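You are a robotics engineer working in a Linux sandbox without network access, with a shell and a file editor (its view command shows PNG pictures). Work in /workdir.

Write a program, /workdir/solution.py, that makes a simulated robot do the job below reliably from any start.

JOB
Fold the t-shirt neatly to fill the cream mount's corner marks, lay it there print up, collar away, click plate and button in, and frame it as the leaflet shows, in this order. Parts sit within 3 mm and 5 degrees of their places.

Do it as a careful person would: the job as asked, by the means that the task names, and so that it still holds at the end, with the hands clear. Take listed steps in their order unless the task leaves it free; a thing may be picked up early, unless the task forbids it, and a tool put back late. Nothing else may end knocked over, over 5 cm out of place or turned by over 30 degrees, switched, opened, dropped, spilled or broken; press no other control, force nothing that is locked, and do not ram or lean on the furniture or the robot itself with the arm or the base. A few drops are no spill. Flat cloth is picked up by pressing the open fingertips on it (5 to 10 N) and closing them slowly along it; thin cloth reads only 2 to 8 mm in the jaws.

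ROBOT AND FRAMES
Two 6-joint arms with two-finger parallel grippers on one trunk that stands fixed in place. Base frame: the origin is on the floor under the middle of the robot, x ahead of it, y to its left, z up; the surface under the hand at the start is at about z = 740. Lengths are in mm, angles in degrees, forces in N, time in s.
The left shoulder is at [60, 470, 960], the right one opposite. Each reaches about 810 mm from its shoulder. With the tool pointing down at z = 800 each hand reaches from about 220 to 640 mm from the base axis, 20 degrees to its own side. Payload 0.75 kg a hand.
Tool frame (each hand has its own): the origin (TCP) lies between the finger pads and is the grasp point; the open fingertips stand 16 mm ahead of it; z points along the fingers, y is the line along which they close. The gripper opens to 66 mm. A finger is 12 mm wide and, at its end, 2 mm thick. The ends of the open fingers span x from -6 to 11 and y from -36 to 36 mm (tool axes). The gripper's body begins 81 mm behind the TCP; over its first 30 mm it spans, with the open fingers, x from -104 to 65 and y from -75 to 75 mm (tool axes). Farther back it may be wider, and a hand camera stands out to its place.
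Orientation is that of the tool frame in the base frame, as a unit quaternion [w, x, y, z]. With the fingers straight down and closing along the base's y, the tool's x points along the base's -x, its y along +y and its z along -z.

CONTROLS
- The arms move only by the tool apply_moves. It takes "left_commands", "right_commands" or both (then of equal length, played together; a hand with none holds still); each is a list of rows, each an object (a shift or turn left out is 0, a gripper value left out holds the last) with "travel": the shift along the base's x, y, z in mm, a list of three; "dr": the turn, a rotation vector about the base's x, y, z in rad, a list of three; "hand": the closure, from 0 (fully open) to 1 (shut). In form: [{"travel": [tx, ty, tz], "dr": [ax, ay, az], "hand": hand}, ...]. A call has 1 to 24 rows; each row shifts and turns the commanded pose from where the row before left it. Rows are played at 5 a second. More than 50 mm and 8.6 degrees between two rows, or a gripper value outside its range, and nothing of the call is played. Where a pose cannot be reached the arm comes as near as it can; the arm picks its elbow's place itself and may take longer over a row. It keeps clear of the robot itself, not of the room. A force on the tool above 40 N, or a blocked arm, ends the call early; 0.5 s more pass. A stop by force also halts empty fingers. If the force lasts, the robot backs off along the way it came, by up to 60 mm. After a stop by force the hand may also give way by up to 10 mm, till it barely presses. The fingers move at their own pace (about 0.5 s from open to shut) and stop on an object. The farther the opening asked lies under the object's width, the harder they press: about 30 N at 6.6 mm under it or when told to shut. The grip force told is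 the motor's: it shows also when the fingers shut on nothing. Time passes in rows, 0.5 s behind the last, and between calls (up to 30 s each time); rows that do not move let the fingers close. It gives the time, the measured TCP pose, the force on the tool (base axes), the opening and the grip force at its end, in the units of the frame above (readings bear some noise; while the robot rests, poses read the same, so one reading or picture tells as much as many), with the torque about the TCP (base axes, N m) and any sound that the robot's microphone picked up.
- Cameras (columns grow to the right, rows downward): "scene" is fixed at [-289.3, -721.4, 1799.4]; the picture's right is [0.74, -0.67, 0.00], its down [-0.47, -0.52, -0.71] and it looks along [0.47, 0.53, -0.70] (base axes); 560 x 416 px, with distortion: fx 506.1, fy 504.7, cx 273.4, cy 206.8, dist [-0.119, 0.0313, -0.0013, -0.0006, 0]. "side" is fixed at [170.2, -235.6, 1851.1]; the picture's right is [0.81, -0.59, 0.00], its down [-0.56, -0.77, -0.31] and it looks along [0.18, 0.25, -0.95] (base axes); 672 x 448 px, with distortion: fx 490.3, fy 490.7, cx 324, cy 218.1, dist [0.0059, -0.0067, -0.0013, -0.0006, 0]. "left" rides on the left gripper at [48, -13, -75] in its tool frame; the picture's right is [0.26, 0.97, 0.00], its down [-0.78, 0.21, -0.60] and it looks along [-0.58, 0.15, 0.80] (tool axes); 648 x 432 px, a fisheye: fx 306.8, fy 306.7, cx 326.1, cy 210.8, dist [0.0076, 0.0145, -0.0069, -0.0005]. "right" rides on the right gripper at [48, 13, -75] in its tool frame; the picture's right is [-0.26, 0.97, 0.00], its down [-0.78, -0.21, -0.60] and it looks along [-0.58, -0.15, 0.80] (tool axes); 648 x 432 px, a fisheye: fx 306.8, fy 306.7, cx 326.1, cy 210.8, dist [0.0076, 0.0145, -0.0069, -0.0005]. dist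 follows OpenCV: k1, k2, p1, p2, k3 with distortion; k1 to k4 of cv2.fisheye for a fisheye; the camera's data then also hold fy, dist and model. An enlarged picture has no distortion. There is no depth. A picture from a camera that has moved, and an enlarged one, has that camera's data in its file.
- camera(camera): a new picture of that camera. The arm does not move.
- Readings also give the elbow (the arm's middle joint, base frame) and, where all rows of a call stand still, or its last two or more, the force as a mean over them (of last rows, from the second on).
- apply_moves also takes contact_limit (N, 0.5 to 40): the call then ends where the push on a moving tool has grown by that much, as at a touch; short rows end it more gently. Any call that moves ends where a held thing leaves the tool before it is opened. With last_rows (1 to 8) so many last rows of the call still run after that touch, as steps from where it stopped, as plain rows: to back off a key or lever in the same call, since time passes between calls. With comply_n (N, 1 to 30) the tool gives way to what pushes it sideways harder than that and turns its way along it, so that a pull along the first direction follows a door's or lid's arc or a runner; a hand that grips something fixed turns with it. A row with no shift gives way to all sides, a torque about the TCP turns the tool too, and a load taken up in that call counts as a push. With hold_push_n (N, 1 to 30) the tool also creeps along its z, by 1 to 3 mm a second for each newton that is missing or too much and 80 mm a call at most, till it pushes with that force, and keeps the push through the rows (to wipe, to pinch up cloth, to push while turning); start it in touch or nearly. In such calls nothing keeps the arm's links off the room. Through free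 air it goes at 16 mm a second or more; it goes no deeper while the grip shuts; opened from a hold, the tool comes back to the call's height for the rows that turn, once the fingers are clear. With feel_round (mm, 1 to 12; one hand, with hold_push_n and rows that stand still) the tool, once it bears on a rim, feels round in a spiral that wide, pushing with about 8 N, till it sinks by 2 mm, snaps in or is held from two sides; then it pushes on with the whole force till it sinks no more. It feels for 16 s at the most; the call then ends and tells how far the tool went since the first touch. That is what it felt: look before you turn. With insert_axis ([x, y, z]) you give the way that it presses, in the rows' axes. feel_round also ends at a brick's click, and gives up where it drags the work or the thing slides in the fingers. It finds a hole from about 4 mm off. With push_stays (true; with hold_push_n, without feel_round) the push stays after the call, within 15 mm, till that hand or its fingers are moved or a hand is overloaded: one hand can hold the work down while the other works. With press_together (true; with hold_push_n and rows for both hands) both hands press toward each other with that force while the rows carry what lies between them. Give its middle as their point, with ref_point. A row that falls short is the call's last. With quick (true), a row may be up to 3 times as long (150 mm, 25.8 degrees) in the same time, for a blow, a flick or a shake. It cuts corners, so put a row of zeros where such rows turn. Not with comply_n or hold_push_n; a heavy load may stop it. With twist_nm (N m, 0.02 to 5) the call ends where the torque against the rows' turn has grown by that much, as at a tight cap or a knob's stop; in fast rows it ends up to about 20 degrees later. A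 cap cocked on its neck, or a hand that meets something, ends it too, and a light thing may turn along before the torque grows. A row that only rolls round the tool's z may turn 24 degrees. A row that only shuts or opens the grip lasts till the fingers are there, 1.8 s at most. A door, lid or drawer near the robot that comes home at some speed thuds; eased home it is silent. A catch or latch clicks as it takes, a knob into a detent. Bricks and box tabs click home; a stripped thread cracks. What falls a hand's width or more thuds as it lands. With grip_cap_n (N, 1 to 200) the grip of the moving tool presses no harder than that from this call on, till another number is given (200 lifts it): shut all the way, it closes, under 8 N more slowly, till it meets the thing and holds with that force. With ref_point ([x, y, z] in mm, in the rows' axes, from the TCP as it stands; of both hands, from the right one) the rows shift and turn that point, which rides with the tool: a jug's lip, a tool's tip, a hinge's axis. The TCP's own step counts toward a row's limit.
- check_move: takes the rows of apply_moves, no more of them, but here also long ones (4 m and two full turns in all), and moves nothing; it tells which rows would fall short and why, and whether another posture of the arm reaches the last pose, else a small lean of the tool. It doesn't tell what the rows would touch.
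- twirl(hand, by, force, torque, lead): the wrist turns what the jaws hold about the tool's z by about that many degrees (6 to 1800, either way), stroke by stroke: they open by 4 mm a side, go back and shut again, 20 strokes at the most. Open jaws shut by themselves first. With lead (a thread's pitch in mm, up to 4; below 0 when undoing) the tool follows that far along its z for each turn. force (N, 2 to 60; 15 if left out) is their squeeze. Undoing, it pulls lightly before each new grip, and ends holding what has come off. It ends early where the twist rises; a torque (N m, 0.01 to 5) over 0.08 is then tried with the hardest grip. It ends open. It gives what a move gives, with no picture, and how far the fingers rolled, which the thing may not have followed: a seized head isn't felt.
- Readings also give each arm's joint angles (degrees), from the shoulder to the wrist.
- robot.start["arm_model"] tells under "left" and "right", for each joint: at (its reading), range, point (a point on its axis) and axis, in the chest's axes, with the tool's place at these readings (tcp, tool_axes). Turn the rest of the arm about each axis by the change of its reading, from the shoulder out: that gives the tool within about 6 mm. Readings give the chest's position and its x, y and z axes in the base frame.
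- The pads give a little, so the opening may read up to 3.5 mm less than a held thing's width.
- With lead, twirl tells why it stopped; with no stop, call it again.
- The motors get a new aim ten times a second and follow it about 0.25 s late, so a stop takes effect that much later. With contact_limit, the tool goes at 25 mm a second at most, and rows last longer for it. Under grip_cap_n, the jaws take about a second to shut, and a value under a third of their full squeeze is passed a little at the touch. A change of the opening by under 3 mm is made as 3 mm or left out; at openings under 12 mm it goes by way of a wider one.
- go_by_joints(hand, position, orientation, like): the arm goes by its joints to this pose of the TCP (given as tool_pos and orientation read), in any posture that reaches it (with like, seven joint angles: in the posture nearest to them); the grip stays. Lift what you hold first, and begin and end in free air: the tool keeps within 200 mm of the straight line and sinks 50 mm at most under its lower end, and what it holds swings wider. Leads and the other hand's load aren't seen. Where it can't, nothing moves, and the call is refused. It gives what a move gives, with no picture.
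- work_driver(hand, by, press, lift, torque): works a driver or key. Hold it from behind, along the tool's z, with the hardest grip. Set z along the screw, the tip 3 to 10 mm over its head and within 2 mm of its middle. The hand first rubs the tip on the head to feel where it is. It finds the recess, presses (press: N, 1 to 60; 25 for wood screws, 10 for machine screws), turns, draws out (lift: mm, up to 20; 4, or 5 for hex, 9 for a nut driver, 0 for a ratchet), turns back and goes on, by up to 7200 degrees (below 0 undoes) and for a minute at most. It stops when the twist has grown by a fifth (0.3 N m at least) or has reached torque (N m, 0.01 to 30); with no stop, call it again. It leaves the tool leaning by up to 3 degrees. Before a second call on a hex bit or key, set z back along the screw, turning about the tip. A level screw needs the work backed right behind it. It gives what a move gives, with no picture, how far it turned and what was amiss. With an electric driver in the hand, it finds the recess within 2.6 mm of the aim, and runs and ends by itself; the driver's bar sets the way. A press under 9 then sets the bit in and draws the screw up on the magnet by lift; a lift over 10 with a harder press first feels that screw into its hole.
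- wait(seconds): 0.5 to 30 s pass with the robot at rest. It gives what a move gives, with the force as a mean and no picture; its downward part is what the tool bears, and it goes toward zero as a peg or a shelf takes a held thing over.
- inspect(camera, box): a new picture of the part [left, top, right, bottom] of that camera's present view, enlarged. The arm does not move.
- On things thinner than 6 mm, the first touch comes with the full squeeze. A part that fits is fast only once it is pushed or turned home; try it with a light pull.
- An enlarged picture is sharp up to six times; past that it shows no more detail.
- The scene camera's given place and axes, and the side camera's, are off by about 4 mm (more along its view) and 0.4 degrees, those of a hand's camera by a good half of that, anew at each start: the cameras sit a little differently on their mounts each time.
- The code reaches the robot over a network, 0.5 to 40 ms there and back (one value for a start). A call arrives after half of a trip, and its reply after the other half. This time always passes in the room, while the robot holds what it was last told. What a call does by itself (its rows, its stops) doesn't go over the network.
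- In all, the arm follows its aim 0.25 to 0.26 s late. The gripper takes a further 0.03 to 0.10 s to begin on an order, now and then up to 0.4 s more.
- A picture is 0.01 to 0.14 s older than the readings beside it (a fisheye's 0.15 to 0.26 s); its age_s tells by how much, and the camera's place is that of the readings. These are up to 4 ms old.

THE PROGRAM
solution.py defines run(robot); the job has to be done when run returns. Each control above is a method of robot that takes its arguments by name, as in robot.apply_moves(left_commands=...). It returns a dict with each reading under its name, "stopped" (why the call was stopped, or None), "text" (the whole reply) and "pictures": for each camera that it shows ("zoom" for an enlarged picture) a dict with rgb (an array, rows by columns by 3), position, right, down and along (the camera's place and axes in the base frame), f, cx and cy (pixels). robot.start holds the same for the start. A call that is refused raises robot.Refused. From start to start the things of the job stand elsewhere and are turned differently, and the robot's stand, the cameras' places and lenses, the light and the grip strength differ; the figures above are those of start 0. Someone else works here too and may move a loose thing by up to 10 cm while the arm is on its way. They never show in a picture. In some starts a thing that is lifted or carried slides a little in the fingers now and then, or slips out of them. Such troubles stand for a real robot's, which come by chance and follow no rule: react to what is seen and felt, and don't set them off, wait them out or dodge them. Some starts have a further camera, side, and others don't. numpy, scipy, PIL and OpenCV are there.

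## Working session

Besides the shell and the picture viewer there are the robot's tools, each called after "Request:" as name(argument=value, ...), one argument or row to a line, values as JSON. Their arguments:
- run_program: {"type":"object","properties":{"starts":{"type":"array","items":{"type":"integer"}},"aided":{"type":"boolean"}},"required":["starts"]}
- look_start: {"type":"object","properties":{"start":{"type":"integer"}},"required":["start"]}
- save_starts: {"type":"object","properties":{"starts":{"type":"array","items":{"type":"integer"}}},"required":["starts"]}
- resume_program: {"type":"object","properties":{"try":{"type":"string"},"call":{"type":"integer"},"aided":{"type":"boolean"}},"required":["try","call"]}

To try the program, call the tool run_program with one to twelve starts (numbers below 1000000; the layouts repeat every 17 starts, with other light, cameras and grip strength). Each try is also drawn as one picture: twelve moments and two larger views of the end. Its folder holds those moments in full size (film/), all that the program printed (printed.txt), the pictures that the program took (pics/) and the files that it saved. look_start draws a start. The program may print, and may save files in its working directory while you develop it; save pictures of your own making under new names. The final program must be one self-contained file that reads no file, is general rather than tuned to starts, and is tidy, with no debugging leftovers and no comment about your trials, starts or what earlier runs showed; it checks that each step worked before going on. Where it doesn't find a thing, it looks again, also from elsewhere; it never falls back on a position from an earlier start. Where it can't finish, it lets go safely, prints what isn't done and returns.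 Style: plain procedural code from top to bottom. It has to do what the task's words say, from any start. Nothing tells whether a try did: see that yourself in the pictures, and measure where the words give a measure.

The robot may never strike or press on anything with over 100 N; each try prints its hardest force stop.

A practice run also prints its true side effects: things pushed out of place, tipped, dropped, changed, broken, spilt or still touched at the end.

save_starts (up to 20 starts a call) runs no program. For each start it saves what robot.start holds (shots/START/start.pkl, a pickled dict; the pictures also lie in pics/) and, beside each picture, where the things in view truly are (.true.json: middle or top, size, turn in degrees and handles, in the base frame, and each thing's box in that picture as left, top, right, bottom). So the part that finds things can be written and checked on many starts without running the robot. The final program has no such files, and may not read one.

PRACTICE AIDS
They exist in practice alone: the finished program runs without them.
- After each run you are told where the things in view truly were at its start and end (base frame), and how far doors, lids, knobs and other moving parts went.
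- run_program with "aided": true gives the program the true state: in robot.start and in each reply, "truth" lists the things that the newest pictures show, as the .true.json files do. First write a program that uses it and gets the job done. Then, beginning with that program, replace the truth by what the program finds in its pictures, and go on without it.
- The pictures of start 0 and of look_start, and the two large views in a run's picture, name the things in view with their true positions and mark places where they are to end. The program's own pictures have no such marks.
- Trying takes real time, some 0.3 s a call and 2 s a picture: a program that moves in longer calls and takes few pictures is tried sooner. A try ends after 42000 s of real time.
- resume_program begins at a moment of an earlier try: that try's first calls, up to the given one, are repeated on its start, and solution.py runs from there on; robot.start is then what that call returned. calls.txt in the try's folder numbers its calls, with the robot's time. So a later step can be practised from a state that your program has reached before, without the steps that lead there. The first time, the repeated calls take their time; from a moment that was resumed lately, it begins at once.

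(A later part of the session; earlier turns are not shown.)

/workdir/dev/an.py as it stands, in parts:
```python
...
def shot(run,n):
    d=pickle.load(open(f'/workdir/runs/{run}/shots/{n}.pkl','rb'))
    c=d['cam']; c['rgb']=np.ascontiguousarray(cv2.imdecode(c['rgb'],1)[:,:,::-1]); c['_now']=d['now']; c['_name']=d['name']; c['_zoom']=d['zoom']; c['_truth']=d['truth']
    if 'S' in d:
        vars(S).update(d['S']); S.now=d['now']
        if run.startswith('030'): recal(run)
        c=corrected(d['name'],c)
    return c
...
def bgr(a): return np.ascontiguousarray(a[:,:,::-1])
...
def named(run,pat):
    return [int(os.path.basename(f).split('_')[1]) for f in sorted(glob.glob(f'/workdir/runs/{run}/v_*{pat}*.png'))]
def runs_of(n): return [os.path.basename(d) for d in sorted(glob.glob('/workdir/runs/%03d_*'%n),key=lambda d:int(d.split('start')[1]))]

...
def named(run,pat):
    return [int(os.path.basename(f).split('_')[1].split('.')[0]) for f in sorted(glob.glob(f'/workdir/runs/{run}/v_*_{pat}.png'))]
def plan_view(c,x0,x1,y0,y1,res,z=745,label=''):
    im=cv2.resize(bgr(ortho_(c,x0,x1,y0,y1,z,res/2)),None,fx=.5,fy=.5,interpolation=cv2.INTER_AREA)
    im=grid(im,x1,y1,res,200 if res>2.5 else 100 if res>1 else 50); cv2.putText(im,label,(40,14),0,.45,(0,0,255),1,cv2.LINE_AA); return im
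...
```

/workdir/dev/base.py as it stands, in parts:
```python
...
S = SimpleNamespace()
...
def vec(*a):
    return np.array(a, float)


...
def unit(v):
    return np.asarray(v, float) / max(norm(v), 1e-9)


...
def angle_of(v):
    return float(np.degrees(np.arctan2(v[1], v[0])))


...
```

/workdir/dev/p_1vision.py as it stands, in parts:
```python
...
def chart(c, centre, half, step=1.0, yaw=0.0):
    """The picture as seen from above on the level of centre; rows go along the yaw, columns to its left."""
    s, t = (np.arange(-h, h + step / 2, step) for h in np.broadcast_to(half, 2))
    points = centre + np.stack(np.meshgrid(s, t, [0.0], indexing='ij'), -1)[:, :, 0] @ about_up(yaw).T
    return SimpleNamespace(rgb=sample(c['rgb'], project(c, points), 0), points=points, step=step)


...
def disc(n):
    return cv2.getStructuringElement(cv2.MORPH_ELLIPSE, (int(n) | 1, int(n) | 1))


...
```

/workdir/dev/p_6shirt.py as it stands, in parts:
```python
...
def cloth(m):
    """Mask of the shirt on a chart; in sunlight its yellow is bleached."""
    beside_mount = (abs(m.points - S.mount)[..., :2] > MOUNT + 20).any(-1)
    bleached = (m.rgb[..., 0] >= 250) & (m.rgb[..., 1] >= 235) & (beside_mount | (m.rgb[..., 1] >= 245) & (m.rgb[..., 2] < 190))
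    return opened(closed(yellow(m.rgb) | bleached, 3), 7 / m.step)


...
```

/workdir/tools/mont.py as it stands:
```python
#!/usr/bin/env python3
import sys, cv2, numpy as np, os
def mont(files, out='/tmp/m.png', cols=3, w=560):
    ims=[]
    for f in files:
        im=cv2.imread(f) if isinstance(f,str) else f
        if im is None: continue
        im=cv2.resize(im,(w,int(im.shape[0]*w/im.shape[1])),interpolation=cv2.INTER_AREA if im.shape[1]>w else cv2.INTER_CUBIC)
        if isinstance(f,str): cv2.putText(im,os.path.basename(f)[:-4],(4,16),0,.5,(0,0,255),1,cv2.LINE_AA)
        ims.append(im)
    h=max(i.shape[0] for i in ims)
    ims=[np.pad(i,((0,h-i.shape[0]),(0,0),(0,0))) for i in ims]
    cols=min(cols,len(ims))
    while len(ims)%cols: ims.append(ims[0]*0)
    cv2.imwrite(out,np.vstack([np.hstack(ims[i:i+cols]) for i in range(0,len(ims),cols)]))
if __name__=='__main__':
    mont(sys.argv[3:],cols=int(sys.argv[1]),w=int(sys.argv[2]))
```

Request:
run_program(
  starts=[272,273,274,275,276,278,279,281,284,285,286,287],
  aided=true,
)

```text
start 272: the program ran to its end; ended at 255 s after 148 calls; force stops 0; side effects: none; picture: runs/038_start272/film.png
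truly, at the start (base frame, mm): yellow baby t-shirt middle [451.0, 34.0, 763.0], its own corners (two of the hem, then the upper outer ends) [[493.0, -27.0, 775.0], [345.0, 8.0, 742.0], [461.0, 130.0, 741.0], [516.0, -16.0, 767.0]], the middle of its top edge [504.0, -27.0, 742.0], 25% lying open; open box frame middle [418.0, 362.0, 764.0], turned -8.0 degrees; keepsake plate middle [308.0, -364.0, 749.0], turned -121.0 degrees; keepsake button middle [310.0, -100.0, 748.0], turned 101.0 degrees; peg holder middle [233.0, -253.0, 744.0], turned -90.0 degrees; leaflet middle [734.0, 12.0, 873.0], turned -86.0 degrees
truly, at the end (base frame, mm): yellow baby t-shirt middle [406.0, -249.0, 762.0], its own corners (two of the hem, then the upper outer ends) [[484.0, -230.0, 756.0], [457.0, -322.0, 759.0], [410.0, -284.0, 760.0], [415.0, -253.0, 754.0]], the middle of its top edge [481.0, -271.0, 768.0], 27% lying open; open box frame middle [418.0, 362.0, 764.0], turned -8.0 degrees; keepsake plate middle [298.0, -491.0, 748.0], turned -90.0 degrees; keepsake button middle [390.0, -498.0, 748.0], turned 5.0 degrees

start 273: the program ran to its end; ended at 93 s after 72 calls; force stops 0; side effects: baby tee is still touched; picture: runs/038_start273/film.png
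truly, at the start (base frame, mm): yellow baby t-shirt middle [513.0, 73.0, 763.0], its own corners (two of the hem, then the upper outer ends) [[569.0, 24.0, 775.0], [417.0, 23.0, 742.0], [499.0, 169.0, 741.0], [588.0, 41.0, 767.0]], the middle of its top edge [579.0, 28.0, 742.0], 25% lying open; open box frame middle [546.0, 377.0, 764.0], turned -80.0 degrees; keepsake plate middle [593.0, -114.0, 748.0], turned -100.0 degrees; keepsake button middle [363.0, -364.0, 748.0], turned 170.0 degrees; peg holder middle [333.0, -252.0, 744.0], turned -90.0 degrees
truly, at the end (base frame, mm): yellow baby t-shirt middle [510.0, 72.0, 762.0], its own corners (two of the hem, then the upper outer ends) [[566.0, 20.0, 763.0], [414.0, 31.0, 758.0], [498.0, 169.0, 741.0], [594.0, 42.0, 767.0]], the middle of its top edge [580.0, 25.0, 742.0], 25% lying open; open box frame middle [546.0, 377.0, 764.0], turned -80.0 degrees; keepsake plate middle [402.0, -494.0, 748.0], turned -90.0 degrees; keepsake button middle [491.0, -497.0, 749.0], turned 148.0 degrees; leaflet middle [815.0, -32.0, 873.0], turned -99.0 degrees; peg holder middle [333.0, -252.0, 744.0], turned -90.0 degrees

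start 274: the program ran to its end; ended at 253 s after 155 calls; force stops 0; side effects: none; picture: runs/038_start274/film.png
truly, at the start (base frame, mm): yellow baby t-shirt middle [536.0, 28.0, 763.0], its own corners (two of the hem, then the upper outer ends) [[577.0, -33.0, 775.0], [430.0, 4.0, 742.0], [546.0, 125.0, 741.0], [601.0, -21.0, 767.0]], the middle of its top edge [589.0, -32.0, 742.0], 25% lying open; open box frame middle [466.0, 253.0, 764.0], turned -93.0 degrees; keepsake plate middle [317.0, -222.0, 748.0], turned 51.0 degrees; keepsake button middle [371.0, -127.0, 748.0], turned -29.0 degrees; peg holder middle [333.0, -353.0, 744.0], turned -90.0 degrees
truly, at the end (base frame, mm): yellow baby t-shirt middle [501.0, -340.0, 762.0], its own corners (two of the hem, then the upper outer ends) [[568.0, -302.0, 756.0], [573.0, -388.0, 760.0], [518.0, -409.0, 760.0], [512.0, -309.0, 765.0]], the middle of its top edge [587.0, -335.0, 751.0], 27% lying open; open box frame middle [480.0, 328.0, 764.0], turned -90.0 degrees; keepsake plate middle [402.0, -596.0, 748.0], turned 90.0 degrees; keepsake button middle [493.0, -602.0, 749.0], turned -94.0 degrees

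start 275: the program ran to its end; ended at 70 s after 54 calls; force stops 0; side effects: baby tee is still touched; picture: runs/038_start275/film.png
truly, at the start (base frame, mm): yellow baby t-shirt middle [463.0, 123.0, 763.0], its own corners (two of the hem, then the upper outer ends) [[519.0, 74.0, 775.0], [367.0, 73.0, 742.0], [449.0, 219.0, 741.0], [538.0, 91.0, 767.0]], the middle of its top edge [529.0, 78.0, 742.0], 25% lying open; open box frame middle [540.0, 405.0, 764.0], turned -4.0 degrees; keepsake plate middle [397.0, -79.0, 749.0], turned 90.0 degrees; keepsake button middle [275.0, -336.0, 748.0], turned -88.0 degrees; peg holder middle [283.0, -202.0, 744.0], turned -90.0 degrees
truly, at the end (base frame, mm): yellow baby t-shirt middle [462.0, 123.0, 762.0], its own corners (two of the hem, then the upper outer ends) [[520.0, 77.0, 756.0], [367.0, 80.0, 758.0], [448.0, 219.0, 741.0], [555.0, 98.0, 762.0]], the middle of its top edge [533.0, 78.0, 742.0], 25% lying open; open box frame middle [540.0, 405.0, 764.0], turned -4.0 degrees; keepsake plate middle [352.0, -442.0, 748.0], turned 90.0 degrees; keepsake button middle [275.0, -336.0, 748.0], turned -88.0 degrees; leaflet middle [783.0, 54.0, 873.0], turned -92.0 degrees; peg holder middle [283.0, -202.0, 744.0], turned -90.0 degrees

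start 276: the program ran to its end; ended at 266 s after 147 calls; force stops 0; side effects: none; picture: runs/038_start276/film.png
truly, at the start (base frame, mm): yellow baby t-shirt middle [513.0, -127.0, 763.0], its own corners (two of the hem, then the upper outer ends) [[569.0, -176.0, 775.0], [417.0, -178.0, 742.0], [499.0, -32.0, 741.0], [588.0, -159.0, 767.0]], the middle of its top edge [579.0, -172.0, 742.0], 25% lying open; open box frame middle [529.0, 120.0, 764.0], turned 92.0 degrees; keepsake plate middle [473.0, -260.0, 748.0], turned -100.0 degrees; keepsake button middle [317.0, -188.0, 748.0], turned -140.0 degrees; peg holder middle [333.0, -453.0, 744.0], turned -90.0 degrees
truly, at the end (base frame, mm): yellow baby t-shirt middle [502.0, -440.0, 763.0], its own corners (two of the hem, then the upper outer ends) [[585.0, -380.0, 756.0], [601.0, -472.0, 762.0], [491.0, -498.0, 761.0], [482.0, -363.0, 763.0]], the middle of its top edge [571.0, -455.0, 755.0], 28% lying open; open box frame middle [479.0, 270.0, 764.0], turned 90.0 degrees; keepsake plate middle [401.0, -695.0, 748.0], turned -90.0 degrees; keepsake button middle [492.0, -696.0, 749.0], turned 145.0 degrees; peg holder middle [333.0, -453.0, 744.0], turned -90.0 degrees

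start 278: the program ran to its end; ended at 132 s after 103 calls; force stops 1, the hardest at 59 N; side effects: baby tee is still touched; picture: runs/038_start278/film.png
truly, at the start (base frame, mm): yellow baby t-shirt middle [481.0, -27.0, 763.0], its own corners (two of the hem, then the upper outer ends) [[542.0, -68.0, 775.0], [392.0, -89.0, 742.0], [454.0, 67.0, 741.0], [559.0, -48.0, 767.0]], the middle of its top edge [552.0, -63.0, 742.0], 25% lying open; open box frame middle [407.0, 307.0, 764.0], turned 6.0 degrees; keepsake plate middle [336.0, -92.0, 748.0], turned -62.0 degrees; keepsake button middle [340.0, -168.0, 748.0], turned 50.0 degrees; peg holder middle [283.0, -303.0, 744.0], turned -90.0 degrees; leaflet middle [706.0, -6.0, 873.0], turned -88.0 degrees
truly, at the end (base frame, mm): yellow baby t-shirt middle [472.0, -19.0, 758.0], its own corners (two of the hem, then the upper outer ends) [[535.0, -47.0, 775.0], [396.0, -85.0, 745.0], [423.0, 66.0, 741.0], [574.0, -4.0, 747.0]], the middle of its top edge [556.0, -37.0, 742.0], 26% lying open; open box frame middle [446.0, 330.0, 764.0], turned 90.0 degrees; keepsake plate middle [349.0, -542.0, 748.0], turned -90.0 degrees; keepsake button middle [525.0, -550.0, 748.0], turned -16.0 degrees; leaflet middle [706.0, -6.0, 873.0], turned -88.0 degrees; peg holder middle [283.0, -303.0, 744.0], turned -90.0 degrees

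start 279: the program ran to its end; ended at 226 s after 128 calls; force stops 0; side effects: none; picture: runs/038_start279/film.png
truly, at the start (base frame, mm): yellow baby t-shirt middle [507.0, -26.0, 763.0], its own corners (two of the hem, then the upper outer ends) [[551.0, -85.0, 775.0], [403.0, -55.0, 742.0], [513.0, 71.0, 741.0], [574.0, -72.0, 767.0]], the middle of its top edge [562.0, -84.0, 742.0], 25% lying open; open box frame middle [484.0, 311.0, 764.0], turned -67.0 degrees; keepsake plate middle [329.0, -140.0, 748.0], turned -120.0 degrees; keepsake button middle [292.0, -430.0, 748.0], turned 155.0 degrees; peg holder middle [283.0, -302.0, 744.0], turned -90.0 degrees
truly, at the end (base frame, mm): yellow baby t-shirt middle [458.0, -293.0, 764.0], its own corners (two of the hem, then the upper outer ends) [[510.0, -275.0, 756.0], [511.0, -344.0, 758.0], [469.0, -363.0, 761.0], [464.0, -294.0, 754.0]], the middle of its top edge [479.0, -291.0, 783.0], 24% lying open; open box frame middle [427.0, 332.0, 764.0], turned -90.0 degrees; keepsake plate middle [349.0, -544.0, 748.0], turned -90.0 degrees; keepsake button middle [292.0, -430.0, 748.0], turned 155.0 degrees

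start 281: the program ran to its end; ended at 92 s after 71 calls; force stops 0; side effects: baby tee is still touched; picture: runs/038_start281/film.png
truly, at the start (base frame, mm): yellow baby t-shirt middle [558.0, 34.0, 763.0], its own corners (two of the hem, then the upper outer ends) [[622.0, -2.0, 775.0], [474.0, -34.0, 742.0], [525.0, 126.0, 741.0], [638.0, 18.0, 767.0]], the middle of its top edge [632.0, 3.0, 742.0], 25% lying open; open box frame middle [482.0, 337.0, 764.0], turned 70.0 degrees; keepsake plate middle [387.0, -53.0, 748.0], turned -170.0 degrees; keepsake button middle [286.0, -380.0, 748.0], turned -54.0 degrees; peg holder middle [333.0, -252.0, 744.0], turned -90.0 degrees
truly, at the end (base frame, mm): yellow baby t-shirt middle [557.0, 37.0, 759.0], its own corners (two of the hem, then the upper outer ends) [[622.0, -5.0, 760.0], [473.0, -33.0, 754.0], [530.0, 132.0, 741.0], [646.0, 23.0, 767.0]], the middle of its top edge [637.0, 3.0, 742.0], 26% lying open; open box frame middle [482.0, 337.0, 764.0], turned 70.0 degrees; keepsake plate middle [403.0, -490.0, 747.0], turned -90.0 degrees; keepsake button middle [286.0, -380.0, 748.0], turned -54.0 degrees; leaflet middle [830.0, 14.0, 873.0], turned -89.0 degrees; peg holder middle [333.0, -252.0, 744.0], turned -90.0 degrees

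start 284: the program ran to its end; ended at 71 s after 51 calls; force stops 0; side effects: baby tee is still touched; picture: runs/038_start284/film.png
truly, at the start (base frame, mm): yellow baby t-shirt middle [463.0, 123.0, 763.0], its own corners (two of the hem, then the upper outer ends) [[519.0, 74.0, 775.0], [367.0, 73.0, 742.0], [449.0, 219.0, 741.0], [538.0, 91.0, 767.0]], the middle of its top edge [529.0, 78.0, 742.0], 25% lying open; open box frame middle [491.0, 406.0, 764.0], turned 97.0 degrees; keepsake plate middle [543.0, -59.0, 748.0], turned 2.0 degrees; keepsake button middle [302.0, -327.0, 748.0], turned -3.0 degrees; peg holder middle [283.0, -202.0, 744.0], turned -90.0 degrees
truly, at the end (base frame, mm): yellow baby t-shirt middle [461.0, 123.0, 763.0], its own corners (two of the hem, then the upper outer ends) [[517.0, 76.0, 761.0], [365.0, 79.0, 759.0], [449.0, 219.0, 741.0], [550.0, 95.0, 761.0]], the middle of its top edge [530.0, 77.0, 742.0], 25% lying open; open box frame middle [491.0, 406.0, 764.0], turned 97.0 degrees; keepsake plate middle [352.0, -442.0, 747.0], turned 91.0 degrees; keepsake button middle [302.0, -327.0, 748.0], turned -3.0 degrees; leaflet middle [755.0, -4.0, 873.0], turned -103.0 degrees; peg holder middle [283.0, -202.0, 744.0], turned -90.0 degrees

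start 285: the program ran to its end; ended at 252 s after 148 calls; force stops 0; side effects: none; picture: runs/038_start285/film.png
truly, at the start (base frame, mm): yellow baby t-shirt middle [463.0, 23.0, 763.0], its own corners (two of the hem, then the upper outer ends) [[519.0, -26.0, 775.0], [367.0, -28.0, 742.0], [449.0, 118.0, 741.0], [538.0, -9.0, 767.0]], the middle of its top edge [529.0, -22.0, 742.0], 25% lying open; open box frame middle [461.0, 260.0, 764.0], turned -87.0 degrees; keepsake plate middle [362.0, -185.0, 748.0], turned -11.0 degrees; keepsake button middle [306.0, -74.0, 748.0], turned -168.0 degrees; peg holder middle [283.0, -303.0, 744.0], turned -90.0 degrees
truly, at the end (base frame, mm): yellow baby t-shirt middle [455.0, -299.0, 763.0], its own corners (two of the hem, then the upper outer ends) [[545.0, -248.0, 756.0], [518.0, -326.0, 757.0], [439.0, -361.0, 759.0], [428.0, -290.0, 754.0]], the middle of its top edge [537.0, -324.0, 755.0], 27% lying open; open box frame middle [429.0, 329.0, 764.0], turned -90.0 degrees; keepsake plate middle [353.0, -541.0, 748.0], turned -90.0 degrees; keepsake button middle [440.0, -548.0, 749.0], turned 123.0 degrees

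start 286: the program ran to its end; ended at 105 s after 78 calls; force stops 0; side effects: baby tee is still touched; picture: runs/038_start286/film.png
truly, at the start (base frame, mm): yellow baby t-shirt middle [555.0, -116.0, 763.0], its own corners (two of the hem, then the upper outer ends) [[609.0, -166.0, 775.0], [458.0, -164.0, 742.0], [543.0, -19.0, 741.0], [629.0, -149.0, 767.0]], the middle of its top edge [620.0, -163.0, 742.0], 25% lying open; open box frame middle [553.0, 200.0, 764.0], turned -2.0 degrees; keepsake plate middle [393.0, -148.0, 748.0], turned 61.0 degrees; keepsake button middle [359.0, -270.0, 748.0], turned 39.0 degrees; peg holder middle [383.0, -403.0, 744.0], turned -90.0 degrees
truly, at the end (base frame, mm): yellow baby t-shirt middle [554.0, -106.0, 759.0], its own corners (two of the hem, then the upper outer ends) [[614.0, -146.0, 772.0], [457.0, -160.0, 743.0], [532.0, -14.0, 741.0], [650.0, -138.0, 746.0]], the middle of its top edge [621.0, -157.0, 742.0], 26% lying open; open box frame middle [525.0, 318.0, 764.0], turned -90.0 degrees; keepsake plate middle [450.0, -643.0, 748.0], turned 90.0 degrees; keepsake button middle [542.0, -649.0, 749.0], turned -14.0 degrees; leaflet middle [866.0, -81.0, 873.0], turned -77.0 degrees; peg holder middle [383.0, -403.0, 744.0], turned -90.0 degrees

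start 287: the program ran to its end; ended at 239 s after 133 calls; force stops 0; side effects: none; picture: runs/038_start287/film.png
truly, at the start (base frame, mm): yellow baby t-shirt middle [501.0, -27.0, 763.0], its own corners (two of the hem, then the upper outer ends) [[560.0, -72.0, 775.0], [409.0, -84.0, 742.0], [480.0, 68.0, 741.0], [579.0, -53.0, 767.0]], the middle of its top edge [571.0, -68.0, 742.0], 25% lying open; open box frame middle [515.0, 319.0, 764.0], turned -91.0 degrees; keepsake plate middle [286.0, -33.0, 748.0], turned -102.0 degrees; keepsake button middle [300.0, -129.0, 748.0], turned 156.0 degrees; peg holder middle [283.0, -303.0, 744.0], turned -90.0 degrees; leaflet middle [754.0, -68.0, 873.0], turned -79.0 degrees
truly, at the end (base frame, mm): yellow baby t-shirt middle [447.0, -298.0, 763.0], its own corners (two of the hem, then the upper outer ends) [[526.0, -280.0, 755.0], [513.0, -351.0, 759.0], [426.0, -379.0, 776.0], [466.0, -301.0, 754.0]], the middle of its top edge [524.0, -311.0, 756.0], 28% lying open; open box frame middle [515.0, 319.0, 764.0], turned -91.0 degrees; keepsake plate middle [350.0, -544.0, 748.0], turned -90.0 degrees; keepsake button middle [441.0, -549.0, 749.0], turned 89.0 degrees
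```

```bash
cd /workdir; W=200 tools/g 38 '^scoop|^hem|^caught|STUCK|CRASH|STOP|out of reach|^flat|^packet|^laid'
```

```text
== 038_start272
scoop (25, 10, 10, 769, 40, -17) [-3.8 0.7 -2.5]
hem 2.1 2.7
caught [ 2.3 -3.9 9.1] [ 48.3 -3.9 -79.9]
flat [246.4 -0.6 745. ] -0.1 88591 [ 1.5 5.1 14.5] [[128, 129, 132, 153, 129], [127, 128, 128, 156, 125]]
packet [-24.4 -6. -0. ] yaw -9.5 size 162 170 fill 0.8
laid [ 7.1 -9.1 0. ] yaw -10.9 size 179 173 fill 0.8
== 038_start273
scoop (0, 12, 12, 764, 40, -17) [-0. 2.6 5.9]
hem 2.4 1.0
caught [ 0.5 -9.1 -45.2] [ 28.5 11.9 -41.2]
STUCK wrong scoop
== 038_start274
scoop (25, 12, 12, 763, 40, -17) [-0.6 2.2 4.8]
hem 2.4 2.9
caught [-4.3 -8.4 3.7] [ 46.7 -3.4 -69.3]
flat [273.1 12.5 745. ] -2.0 89122 [ 1.8 5.3 12.7] [[129, 127, 131, 160, 125], [128, 127, 128, 163, 127]]
#120 {left: 10}  t=178.7 | l [316, 97, 743] e[-0.7, -1.1, 2.1] F[3, -4, 2] g6.7 [stopped in row 7 (left hand): the held thing left the tool] STOP
packet [-7.8 15.8 0. ] yaw -4.3 size 175 160 fill 0.9
laid [ 0.2 3.7 -0. ] yaw 3.9 size 174 158 fill 0.8
== 038_start275
scoop (0, 9, 9, 766, 34, -107) [ 0. -0.5 -3.4]
hem 2.2 0.0
STUCK the right hand cannot reach [508. 85. 749.]
== 038_start276
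scoop (40, 6, 14, 770, 36, -17) [2. 0.6 0.8]
hem 2.3 1.7
caught [-4.1 2.4 -1.3] [ 44.9 18.4 -72.3]
flat [281.7 -12.9 745. ] -0.7 88287 [ 2.1 6.8 14. ] [[125, 128, 133, 151, 118], [125, 126, 127, 161, 127]]
packet [ 3.5 10.9 -0. ] yaw -2.4 size 170 155 fill 0.9
laid [ 1.4 9.5 -0. ] yaw 4.2 size 174 156 fill 0.9
== 038_start278
scoop (25, 10, 10, 769, 40, -17) [-0.9 -0.3 3.6]
hem 4.3 0.0
scoop (25, 14, 14, 759, 44, -17) [1.3 1.9 5.2]
hem 4.3 0.0
#101 {right: 1}  t=128.3 | r [529, -18, 782] e[-12.3, 9.3, -8.3] F[-6, -7, 2] g43.9 [right hand out of reach, approached as far as the arm can: row 1 (row 1: the arm would meet the other arm; short by
scoop (0, 14, 14, 755, 44, -17) [ 6.8 -2.9 7. ]
hem 4.3 0.0
STUCK hem
== 038_start279
scoop (25, 12, 12, 763, 40, -17) [2.2 0.3 5.6]
hem 2.3 2.0
caught [-4.2 -0.1 -1.5] [ 49.8 1.9 -65.5]
flat [245.5 1.1 745. ] 0.5 92054 [ 2.1 7.6 22.8] [[125, 132, 133, 155, 131], [127, 129, 131, 173, 125]]
packet [-17.7 3.4 0. ] yaw -9.0 size 147 164 fill 0.9
laid [-4.3 1.6 -0. ] yaw -3.8 size 147 163 fill 0.9
== 038_start281
#64 {right: 9}  t=85.6 | r [615, 4, 768] e[0.7, -0.4, 4.3] F[-12, -10, 6] g39.8 [right hand out of reach, approached as far as the arm can: row 3 (row 3: the arm would meet the other arm; short by 4.0
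#65 {right: 6}  t=86.4 | r [616, 4, 769] e[1.3, 0.1, 5.0] F[-6, -3, 5] g39.8 [right hand out of reach, approached as far as the arm can: row 1 (row 1: the arm would meet the other arm; short by 4.0 mm
#66 {right: 5}  t=87.7 | r [617, 3, 769] e[2.4, -0.9, 4.9] F[-8, -7, 5] g26.9 [right hand out of reach, approached as far as the arm can: row 1 (row 1: the arm would meet the other arm; short by 7.0 m
#67 {right: 4}  t=88.9 | r [616, 4, 769] e[1.7, 0.1, 4.8] F[-7, -5, 4] g12.9 [right hand out of reach, approached as far as the arm can: row 1 (row 1: the arm would meet the other arm; short by 6.0 mm
#68 {right: 3}  t=89.6 | r [617, 3, 769] e[2.8, -0.6, 4.9] F[-2, -4, 4] g0.0 [right hand out of reach, approached as far as the arm can: row 1 (row 1: the arm would meet the other arm; short by 6.0 mm
#69 {right: 2}  t=90.3 | r [617, 3, 769] e[2.8, -0.6, 4.8] F[-2, -2, 3] g0.0 [right hand out of reach, approached as far as the arm can: row 1 (row 1: the arm would meet the other arm; short by 8.0 mm
#70 {right: 1}  t=91.0 | r [617, 3, 769] e[2.8, -0.7, 4.7] F[-2, -3, 2] g0.0 [right hand out of reach, approached as far as the arm can: row 1 (row 1: the arm would meet the other arm; short by 8.0 mm
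scoop (0, 12, 12, 764, 40, -17) [ 2.8 -0.7 4.7]
hem 2.2 0.0
STUCK the right hand cannot reach [613. 5. 749.]
== 038_start284
scoop (0, 9, 9, 766, 34, -107) [1.7 2.3 5.2]
hem 2.5 0.0
STUCK the right hand cannot reach [512. 85. 749.]
== 038_start285
scoop (40, 6, 14, 770, 36, -17) [ 2. -0. 0.4]
hem 2.2 2.7
caught [-2.4 -6.8 1. ] [ 42.6 14.2 -74. ]
flat [245.4 12.9 745. ] -2.3 89164 [ 1.5 5.6 10.2] [[123, 129, 134, 155, 126], [125, 128, 129, 162, 130]]
packet [-19.2 -11.6 0. ] yaw -6.3 size 158 167 fill 0.9
laid [ 8. -1. 0.] yaw 0.0 size 172 162 fill 0.8
== 038_start286
STUCK the right hand cannot reach [520. 105. 756.]
== 038_start287
scoop (25, 12, 12, 763, 40, -17) [2.1 3.7 4.3]
hem 3.1 2.5
caught [-3.3 -1.4 -3.2] [ 48.7 16.6 -65.2]
flat [238.4 2.3 745. ] 1.9 88138 [ 1.5 5.9 12.5] [[128, 128, 132, 154, 117], [128, 128, 127, 162, 128]]
packet [-6.8 6.6 0. ] yaw -1.6 size 171 175 fill 0.8
laid [-2.9 -4.7 0. ] yaw -0.7 size 171 174 fill 0.8
```

```bash
cd /workdir && tools/o 38 packet z-60,260,-160,160 6 1.0 && cp /tmp/m.png /tmp/m1.png && tools/o 38 laid m-160,160,-160,160 6 1.0 && python3 -c "
import cv2,numpy as np
a,b=cv2.imread('/tmp/m1.png'),cv2.imread('/tmp/m.png'); cv2.imwrite('/tmp/m.png',np.vstack([a,b]))"
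```

```text
(no output)
```

View /tmp/m.png

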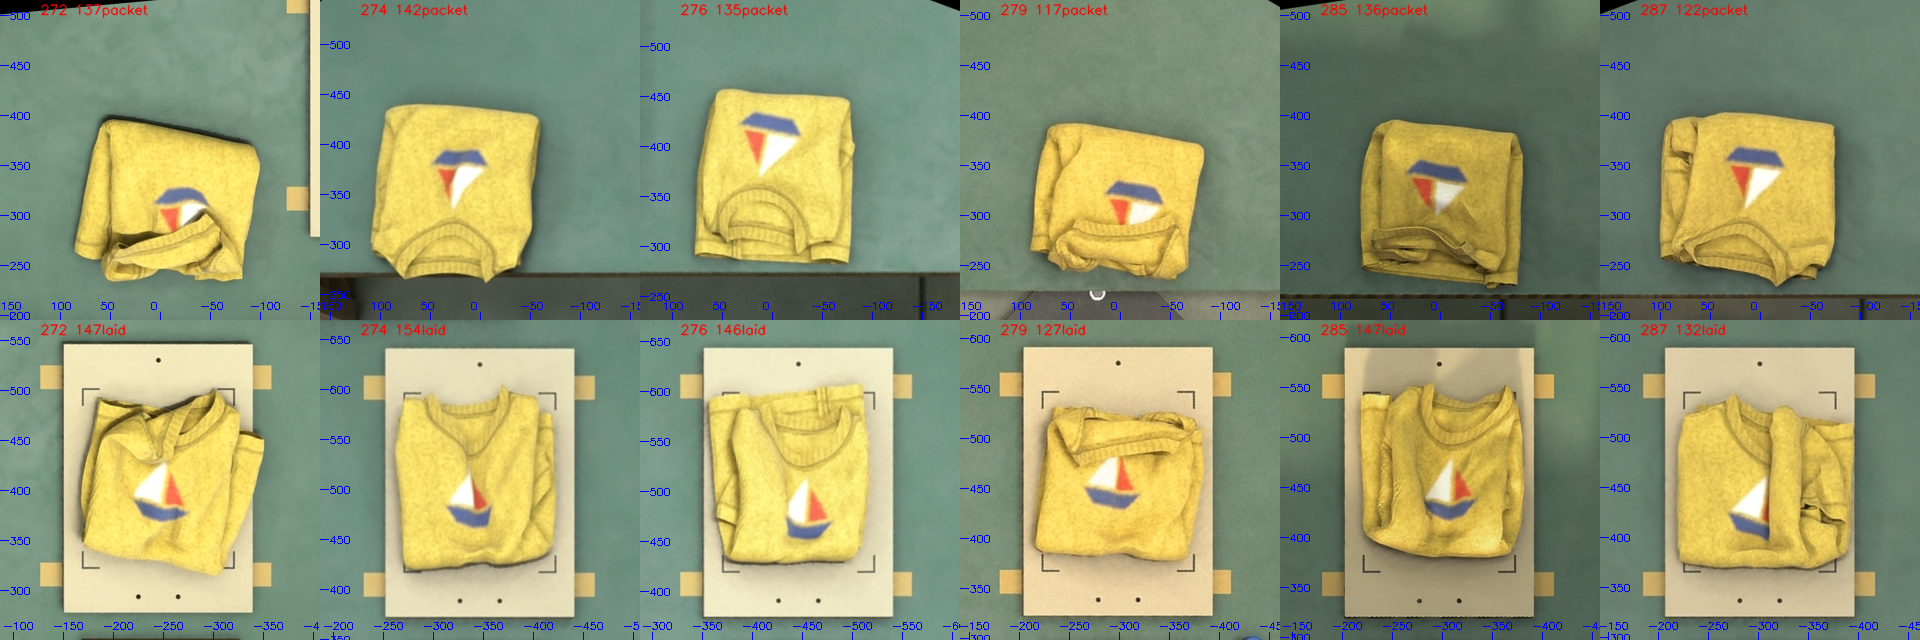

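```bash
cd /workdir && W=150 tools/g 38 '^edges' | grep -v '^$'; cat > /tmp/a.py <<'E'
exec(open('/workdir/dev/an.py').read())
ims=[]
for run in runs_of(38):
    ns=named(run,'fold')
    if not ns: continue
    for n in ns[:2]+ns[-1:]:
        c=shot(run,n); ims.append(plan_view(c,S.edge-30,S.edge+370,S.lane-150,S.lane+150,1.0,750,run[9:]+' %d'%n))
mont(ims,cols=6,w=300)
E
python3 /tmp/a.py
```

```text
== 038_start272
edges left 235 140 130 [[100, 89, 77, 77, 74], [122, 125, 127, 156, 126]]
edges right 235 139 128 [[89, 84, 72, 69, 65], [100, 82, 68, 68, 68]]
edges left 30 82 23 [[80, 83, 74, 70, 65], [96, 79, 67, 68, 68]]
edges right 22 89 39 [[75, 79, 73, 70, 65], [83, 78, 71, 69, 68]]
== 038_start273
== 038_start274
edges left 245 136 123 [[61, 90, 71, 72, 74], [119, 124, 127, 163, 127]]
edges right 245 139 128 [[43, 85, 69, 72, 75], [76, 75, 68, 63, 63]]
edges left 38 87 34 [[68, 86, 74, 73, 75], [68, 71, 66, 64, 63]]
edges left 86 80 21 [[69, 84, 81, 76, 75], [59, 65, 63, 63, 62]]
== 038_start275
== 038_start276
edges left 235 139 128 [[99, 85, 63, 64, 62], [120, 124, 126, 160, 127]]
edges right 235 151 152 [[91, 81, 61, 59, 57], [70, 71, 65, 65, 64]]
edges left 30 85 31 [[87, 83, 63, 59, 56], [63, 68, 64, 65, 64]]
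edges left 54 82 23 [[88, 82, 65, 60, 56], [61, 66, 63, 65, 64]]
== 038_start278
== 038_start279
edges left 245 135 119 [[77, 97, 78, 89, 80], [121, 127, 130, 173, 126]]
edges right 245 153 157 [[53, 94, 77, 87, 79], [81, 92, 57, 59, 58]]
edges left 30 93 45 [[77, 82, 80, 88, 78], [82, 87, 56, 58, 58]]
edges right 54 107 73 [[78, 82, 80, 88, 78], [72, 69, 63, 60, 57]]
edges left 262 81 21 [[79, 83, 81, 78, 77], [70, 68, 60, 56, 53]]
== 038_start281
== 038_start284
== 038_start285
edges left 188 138 122 [[92, 97, 60, 66, 69], [120, 124, 126, 162, 126]]
edges right 188 116 77 [[85, 95, 57, 61, 62], [94, 87, 108, 113, 84]]
edges left 54 117 94 [[68, 78, 64, 64, 61], [92, 85, 108, 113, 84]]
edges right 230 110 80 [[68, 78, 64, 64, 61], [92, 86, 84, 68, 69]]
edges right 22 85 31 [[64, 74, 62, 63, 61], [92, 86, 85, 69, 69]]
== 038_start286
== 038_start287
edges left 222 144 137 [[43, 93, 70, 67, 71], [121, 125, 125, 162, 139]]
edges right 222 157 164 [[42, 94, 73, 68, 71], [65, 71, 70, 73, 79]]
edges left 38 99 57 [[60, 90, 75, 68, 71], [58, 69, 70, 73, 79]]
edges left 38 85 29 [[64, 92, 75, 68, 71], [57, 67, 70, 73, 78]]
```

View /tmp/m.png

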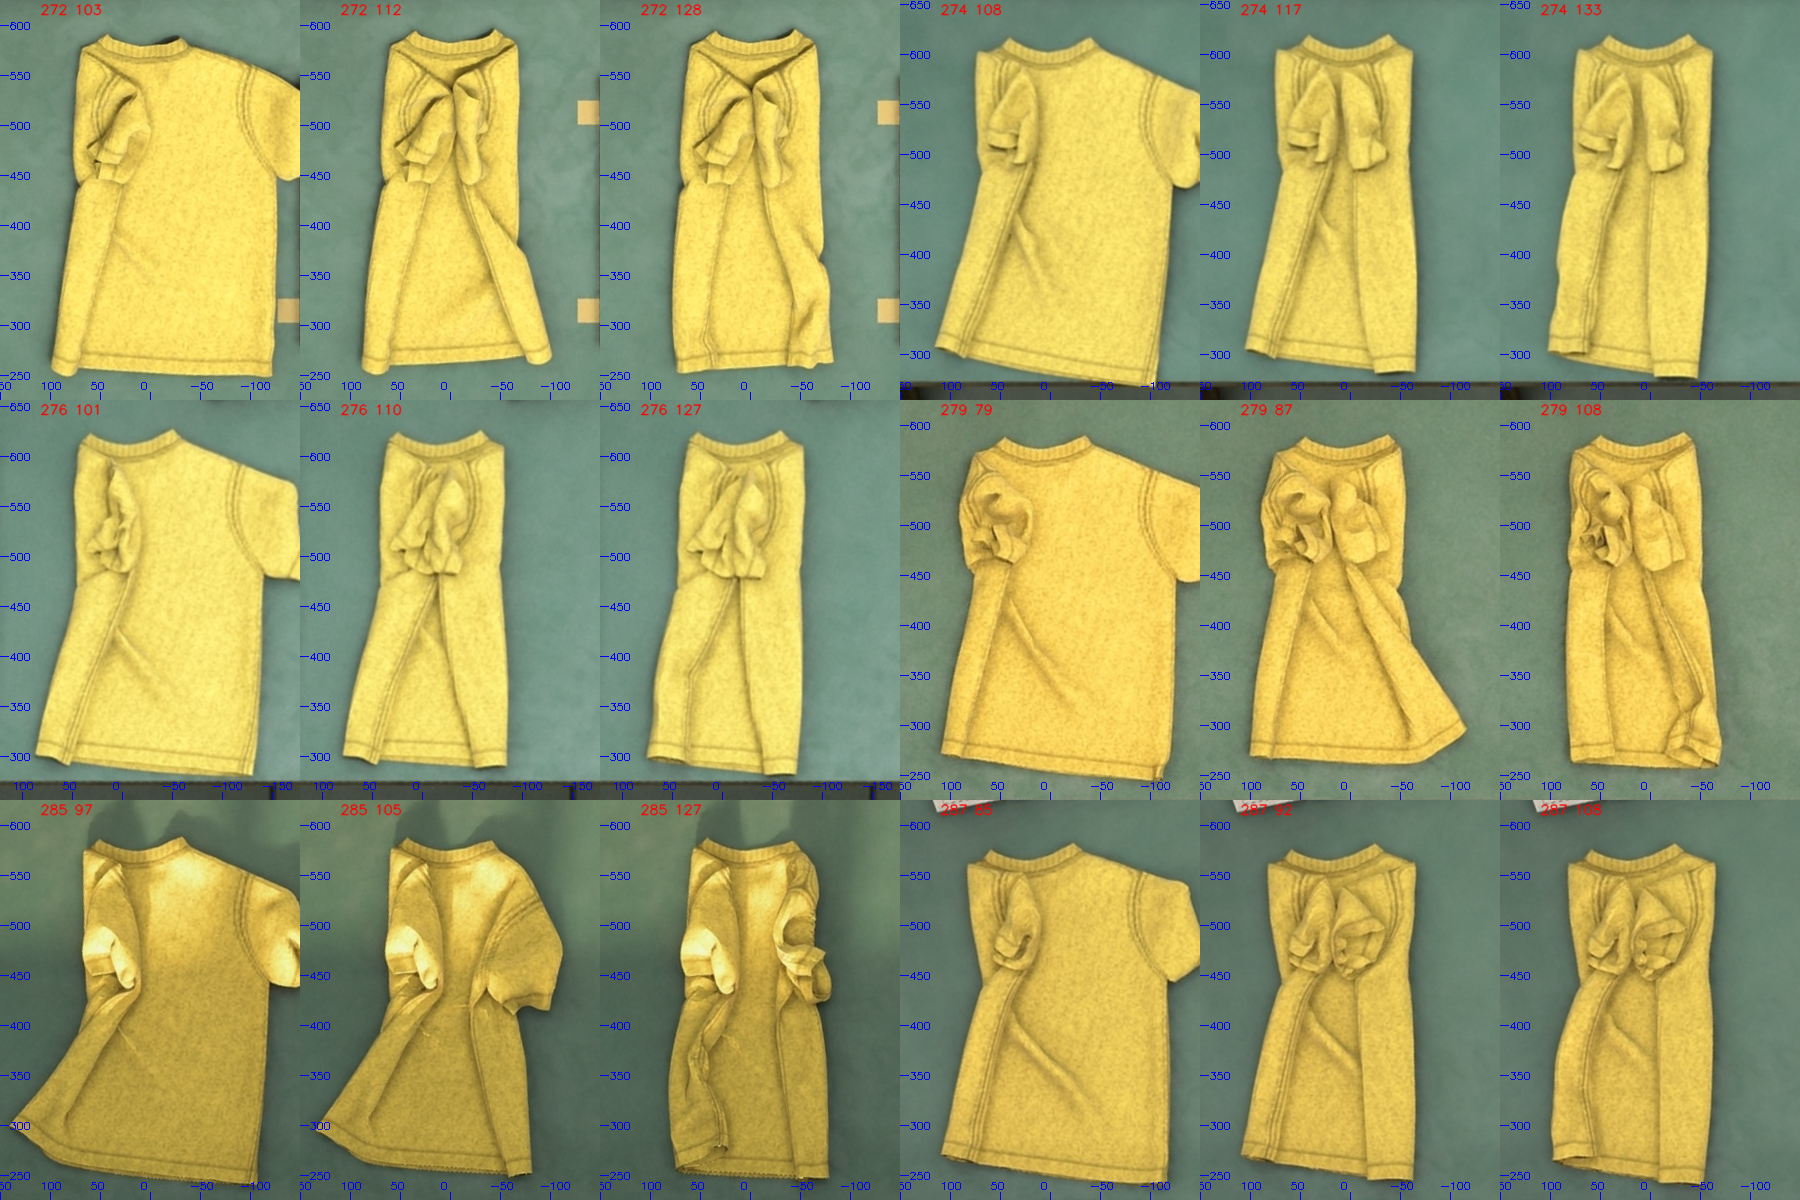

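```bash
cd /workdir && W=170 tools/l 38 278 'UNRE' | sed -n '45,105p' | grep -v inspect | cut -c1-170
```

```text
#44 {right: 24} real 11.2/174 t=59.5 | r [341, -93, 813] e[-0.1, -1.5, -3.4] F[-7, -8, 1] g40.0
#45 {right: 1} real 1.9/176 t=60.2 | r [341, -89, 817] e[0.3, 2.0, 0.7] F[-5, -6, -2] g40.0
#46 camera {camera: right} real 1.6/178
part plate [339.7 -92. 755.8] [ 1.1 -0.8] -62.4 0.39732683
#48 {right: 2} real 2.1/182 t=61.3 | r [341, -92, 768] e[1.4, -0.3, 2.3] F[1, 1, 4] g34.0
#49 {right: 2} real 2.0/184 t=62.3 | r [340, -93, 750] e[-0.1, -0.6, -0.2] F[1, 2, 4] g34.0
#50 {right: 1} real 2.3/186 t=63.0 | r [340, -92, 750] e[-0.1, -0.4, -0.3] F[-7, -9, 6] g18.7
#51 {right: 2} real 3.3/189 t=63.9 | r [342, -90, 778] e[2.3, 2.4, -1.5] F[6, 7, -5] g18.7
#52 camera {camera: right} real 1.2/190
held plate [-0.3 -0.2 -6.3] [ 0.8 0.6 -7. ] [ 0.1 0.4 -0.4] 0.06
#54 {right: 2} real 3.1/195 t=65.1 | r [340, -93, 830] e[-0.2, -0.5, -4.9] F[0, 0, -5] g18.7
#55 {right: 11} real 8.7/204 t=67.9 | r [353, -547, 839] e[-1.7, -5.6, 3.8] F[-8, 2, 0] g18.7
#56 {right: 2} real 2.8/207 t=68.8 | r [355, -540, 759] e[-0.1, 1.6, -0.6] F[2, -2, 3] g18.7
#57 {right: 12} real 8.8/215 t=72.0 | r [356, -541, 850] e[0.5, 0.0, 0.2] F[-1, 1, -5] g33.8
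#58 {right: 21} real 10.3/226 t=76.7 | r [71, -908, 951] e[0.8, 1.9, 1.2] F[-2, 11, -2] g33.8
#67 {right: 18} real 10.0/241 t=81.4 | r [342, -170, 812] e[-3.0, 0.1, -4.9] F[-5, -6, 1] g39.8
#68 {right: 1} real 1.8/243 t=82.1 | r [346, -170, 814] e[1.2, 0.3, -2.6] F[-1, -1, -6] g39.8
#69 camera {camera: right} real 1.8/245
part button [ 344.8 -169. 755.7] [-0. -0.] -0.0 None
#71 {right: 2} real 3.9/250 t=83.7 | r [345, -166, 770] e[-0.1, 2.6, 4.4] F[2, 1, 3] g36.7
#72 {right: 1} real 1.8/252 t=84.4 | r [345, -170, 765] e[0.5, -1.2, -0.8] F[-4, -3, 2] g36.7
#73 {right: 2} real 2.0/254 t=85.4 | r [345, -169, 751] e[0.1, -0.5, 1.1] F[-3, -6, 4] g36.7
#74 {right: 1} real 2.1/256 t=86.1 | r [346, -168, 751] e[1.1, 0.6, 0.9] F[0, -1, 6] g21.4
#75 {right: 2} real 2.9/259 t=87.0 | r [343, -170, 777] e[-1.7, -1.4, -2.8] F[0, -1, -6] g21.4
#76 camera {camera: right} real 1.3/261
held button [ 0.3 0.4 -5.2] [-0.2 0.3 -6.1] [ 0. -0. -0.] 0.26
#78 {right: 2} real 3.1/266 t=88.2 | r [345, -167, 832] e[0.6, 1.8, -2.6] F[0, 0, -6] g21.4
#79 {right: 9} real 7.7/273 t=90.5 | r [447, -550, 838] e[1.2, -2.9, 3.2] F[-8, 3, 1] g21.4
#80 {right: 2} real 3.1/276 t=91.4 | r [446, -546, 762] e[1.1, 1.1, 1.4] F[2, -1, 4] g21.4
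#81 {right: 12} real 8.9/285 t=94.4 | r [444, -549, 844] e[-1.7, -1.5, -5.9] F[0, 2, -5] g37.4
#82 {right: 13} real 11.5/297 t=97.5 | r [72, -908, 954] e[2.1, 1.9, 3.6] F[-1, 12, -4] g37.4
#83 camera {camera: side} real 1.0/298
heap [401.8 -73.2 745. ] 77.6 [ 26.3 -24. -5. ] [158.8 -4.5 -5. ] [ 4.1 13.5]
#85 {left: 20} real 31.5/330 t=102.4 | l [450, -48, 761] e[2.0, -0.9, 2.7] F[0, 0, 6] g35.6
#86 {left: 1} real 37.3/368 t=103.2 | l [449, -47, 758] e[1.4, 0.2, 0.3] F[-9, 14, 9] g35.6
#87 {left: 10} real 133.4/501 t=105.7 | l [452, -50, 757] e[4.1, -2.5, 13.0] F[-6, 10, 14] g4.7
pinch [(left, ([448., -47., 744.]), ([ 4.1, -2.5, 13. ]), 14, 4.7)]
#88 {left: 2} real 49.6/551 t=106.6 | l [450, -51, 767] e[-1.8, -1.9, -5.5] F[-10, 15, 2] g4.5
#89 {left: 5} real 88.7/640 t=108.3 | l [444, -42, 759] e[1.9, 2.4, -6.1] F[-7, 15, 6] g4.3
CLOSE 4 row 21
#90 {right: 23} real 241.8/881 t=113.5 | r [542, -30, 798] e[-3.0, -0.2, -5.6] F[-7, -5, 4] g40.5
CLOSE 4 row 0
#91 {right: 1} real 38.4/920 t=114.5 | r [545, -27, 803] e[-0.1, 2.2, -1.1] F[0, 1, -4] g40.5
CLOSE 4 row 0
#92 {right: 1} real 27.1/947 t=115.2 | r [548, -31, 804] e[3.5, -1.9, 0.3] F[21, 14, -4] g40.5
CLOSE 6 row 1
```

```bash
cd /workdir && W=200 tools/g 38 'STOP' 278; cat > /tmp/a.py <<'E'
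exec(open('/workdir/dev/an.py').read())
run='038_start278'; n=named(run,'heap')[-1]; c=shot(run,n); print(c['position'])
m=chart(c,vec(480,-27,745),170,0.7); im=bgr(m.rgb[::-1,::-1]).copy(); k=cloth(m)[::-1,::-1]
im2=im.copy(); im2[k^cv2.erode(k.astype(np.uint8),disc(3)).astype(bool)]=(0,0,255)
mont([bgr(c['rgb']),im2,cv2.imread(sorted(glob.glob(f'/workdir/runs/{run}/film/*'))[-1])],cols=3,w=600)
E
python3 /tmp/a.py
```

```text
== 038_start278
#101 {right: 1}  t=128.3 | r [529, -18, 782] e[-12.3, 9.3, -8.3] F[-6, -7, 2] g43.9 [right hand out of reach, approached as far as the arm can: row 1 (row 1: the arm would meet the other arm; short by
[ -327.5 -1196.4  1927.5]
```

View /tmp/m.png

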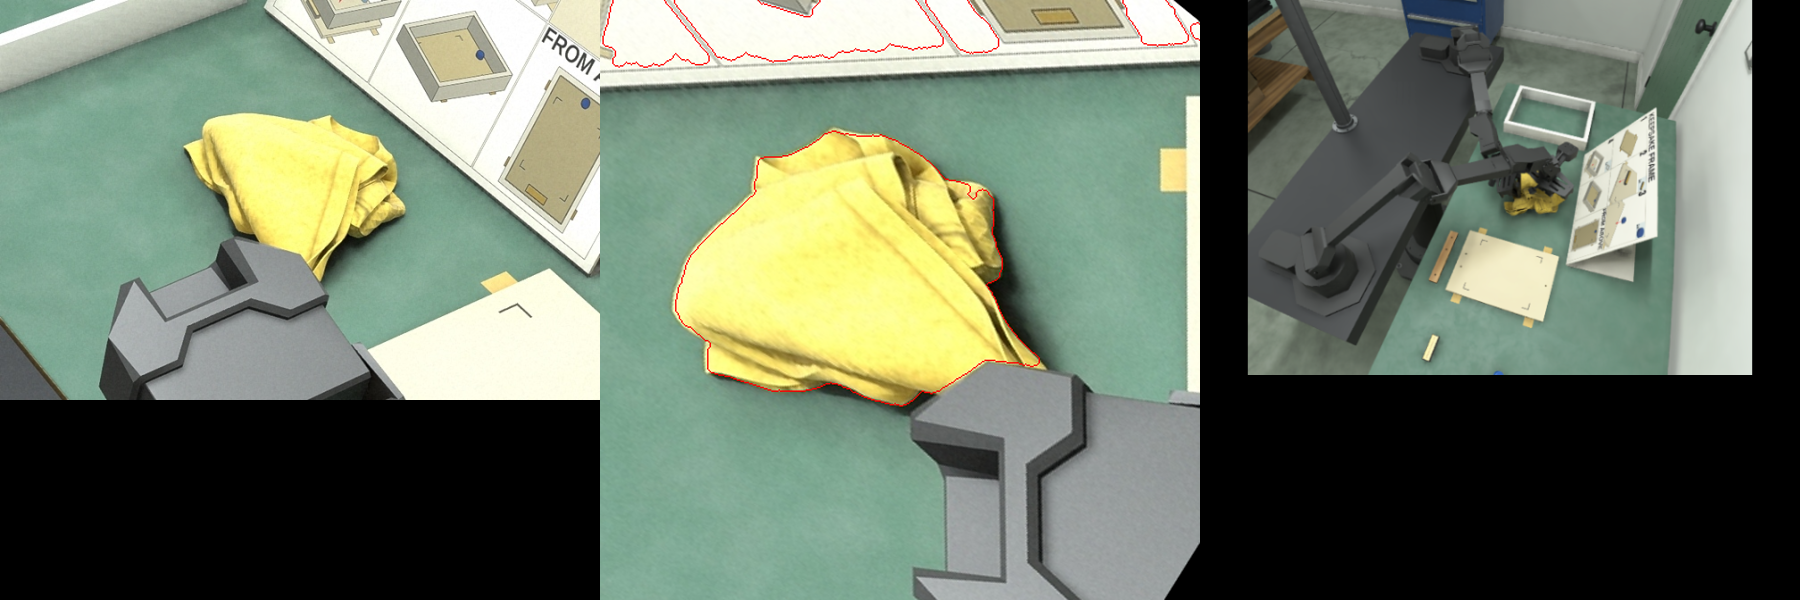

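```bash
cd /workdir && cat > /tmp/a.py <<'E'
exec(open('/workdir/dev/an.py').read())
C=pickle.load(open('/tmp/cams.pkl','rb'))
for run in runs_of(38):
    d=pickle.load(open(sorted(glob.glob(f'/workdir/runs/{run}/state/*.pkl'))[0],'rb')); C[int(run.split('start')[1])]={k:d['cameras'][k]['position'] for k in ('side','scene')}
pickle.dump(C,open('/tmp/cams.pkl','wb'))
T=vec(440,-60,745); tilt=lambda p:np.degrees(np.arccos(unit(p-T)[2]))
t=np.array([[tilt(c['side']),tilt(c['scene'])] for c in C.values()]); print(len(t),np.percentile(t,[0,25,50,75,90,100],axis=0).T)
for k,c in C.items():
    if tilt(c['side'])>24: print(k,'side',round(tilt(c['side'])),round(angle_of(c['side']-T)),'scene',round(tilt(c['scene'])),round(angle_of(c['scene']-T)))
E
python3 /tmp/a.py; grep -n "force" runs/038_start278/calls.txt | head -3; grep -c . runs/038_start278/log.txt; grep -n "stopped\|stop" runs/038_start278/log.txt | cut -c1-260
```

```text
85 [[ 6.3 13.7 16.  18.1 21.5 49.2]
 [23.3 36.  42.7 49.1 52.  55.2]]
102 side 25 145 scene 33 -57
259 side 39 133 scene 35 57
267 side 45 -137 scene 44 -71
278 side 49 -124 scene 32 -80
132
125:#101 apply_moves {'right_commands': 1} real 41.0/1399 t=128.3 | r [529, -18, 782] e[-12.3, 9.3, -8.3] F[-6, -7, 2] g43.9 ['right hand out of reach, approached as far as the arm can: row 1 (row 1: the arm would meet the other arm; short by 25.0 mm and 3.0 d
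```

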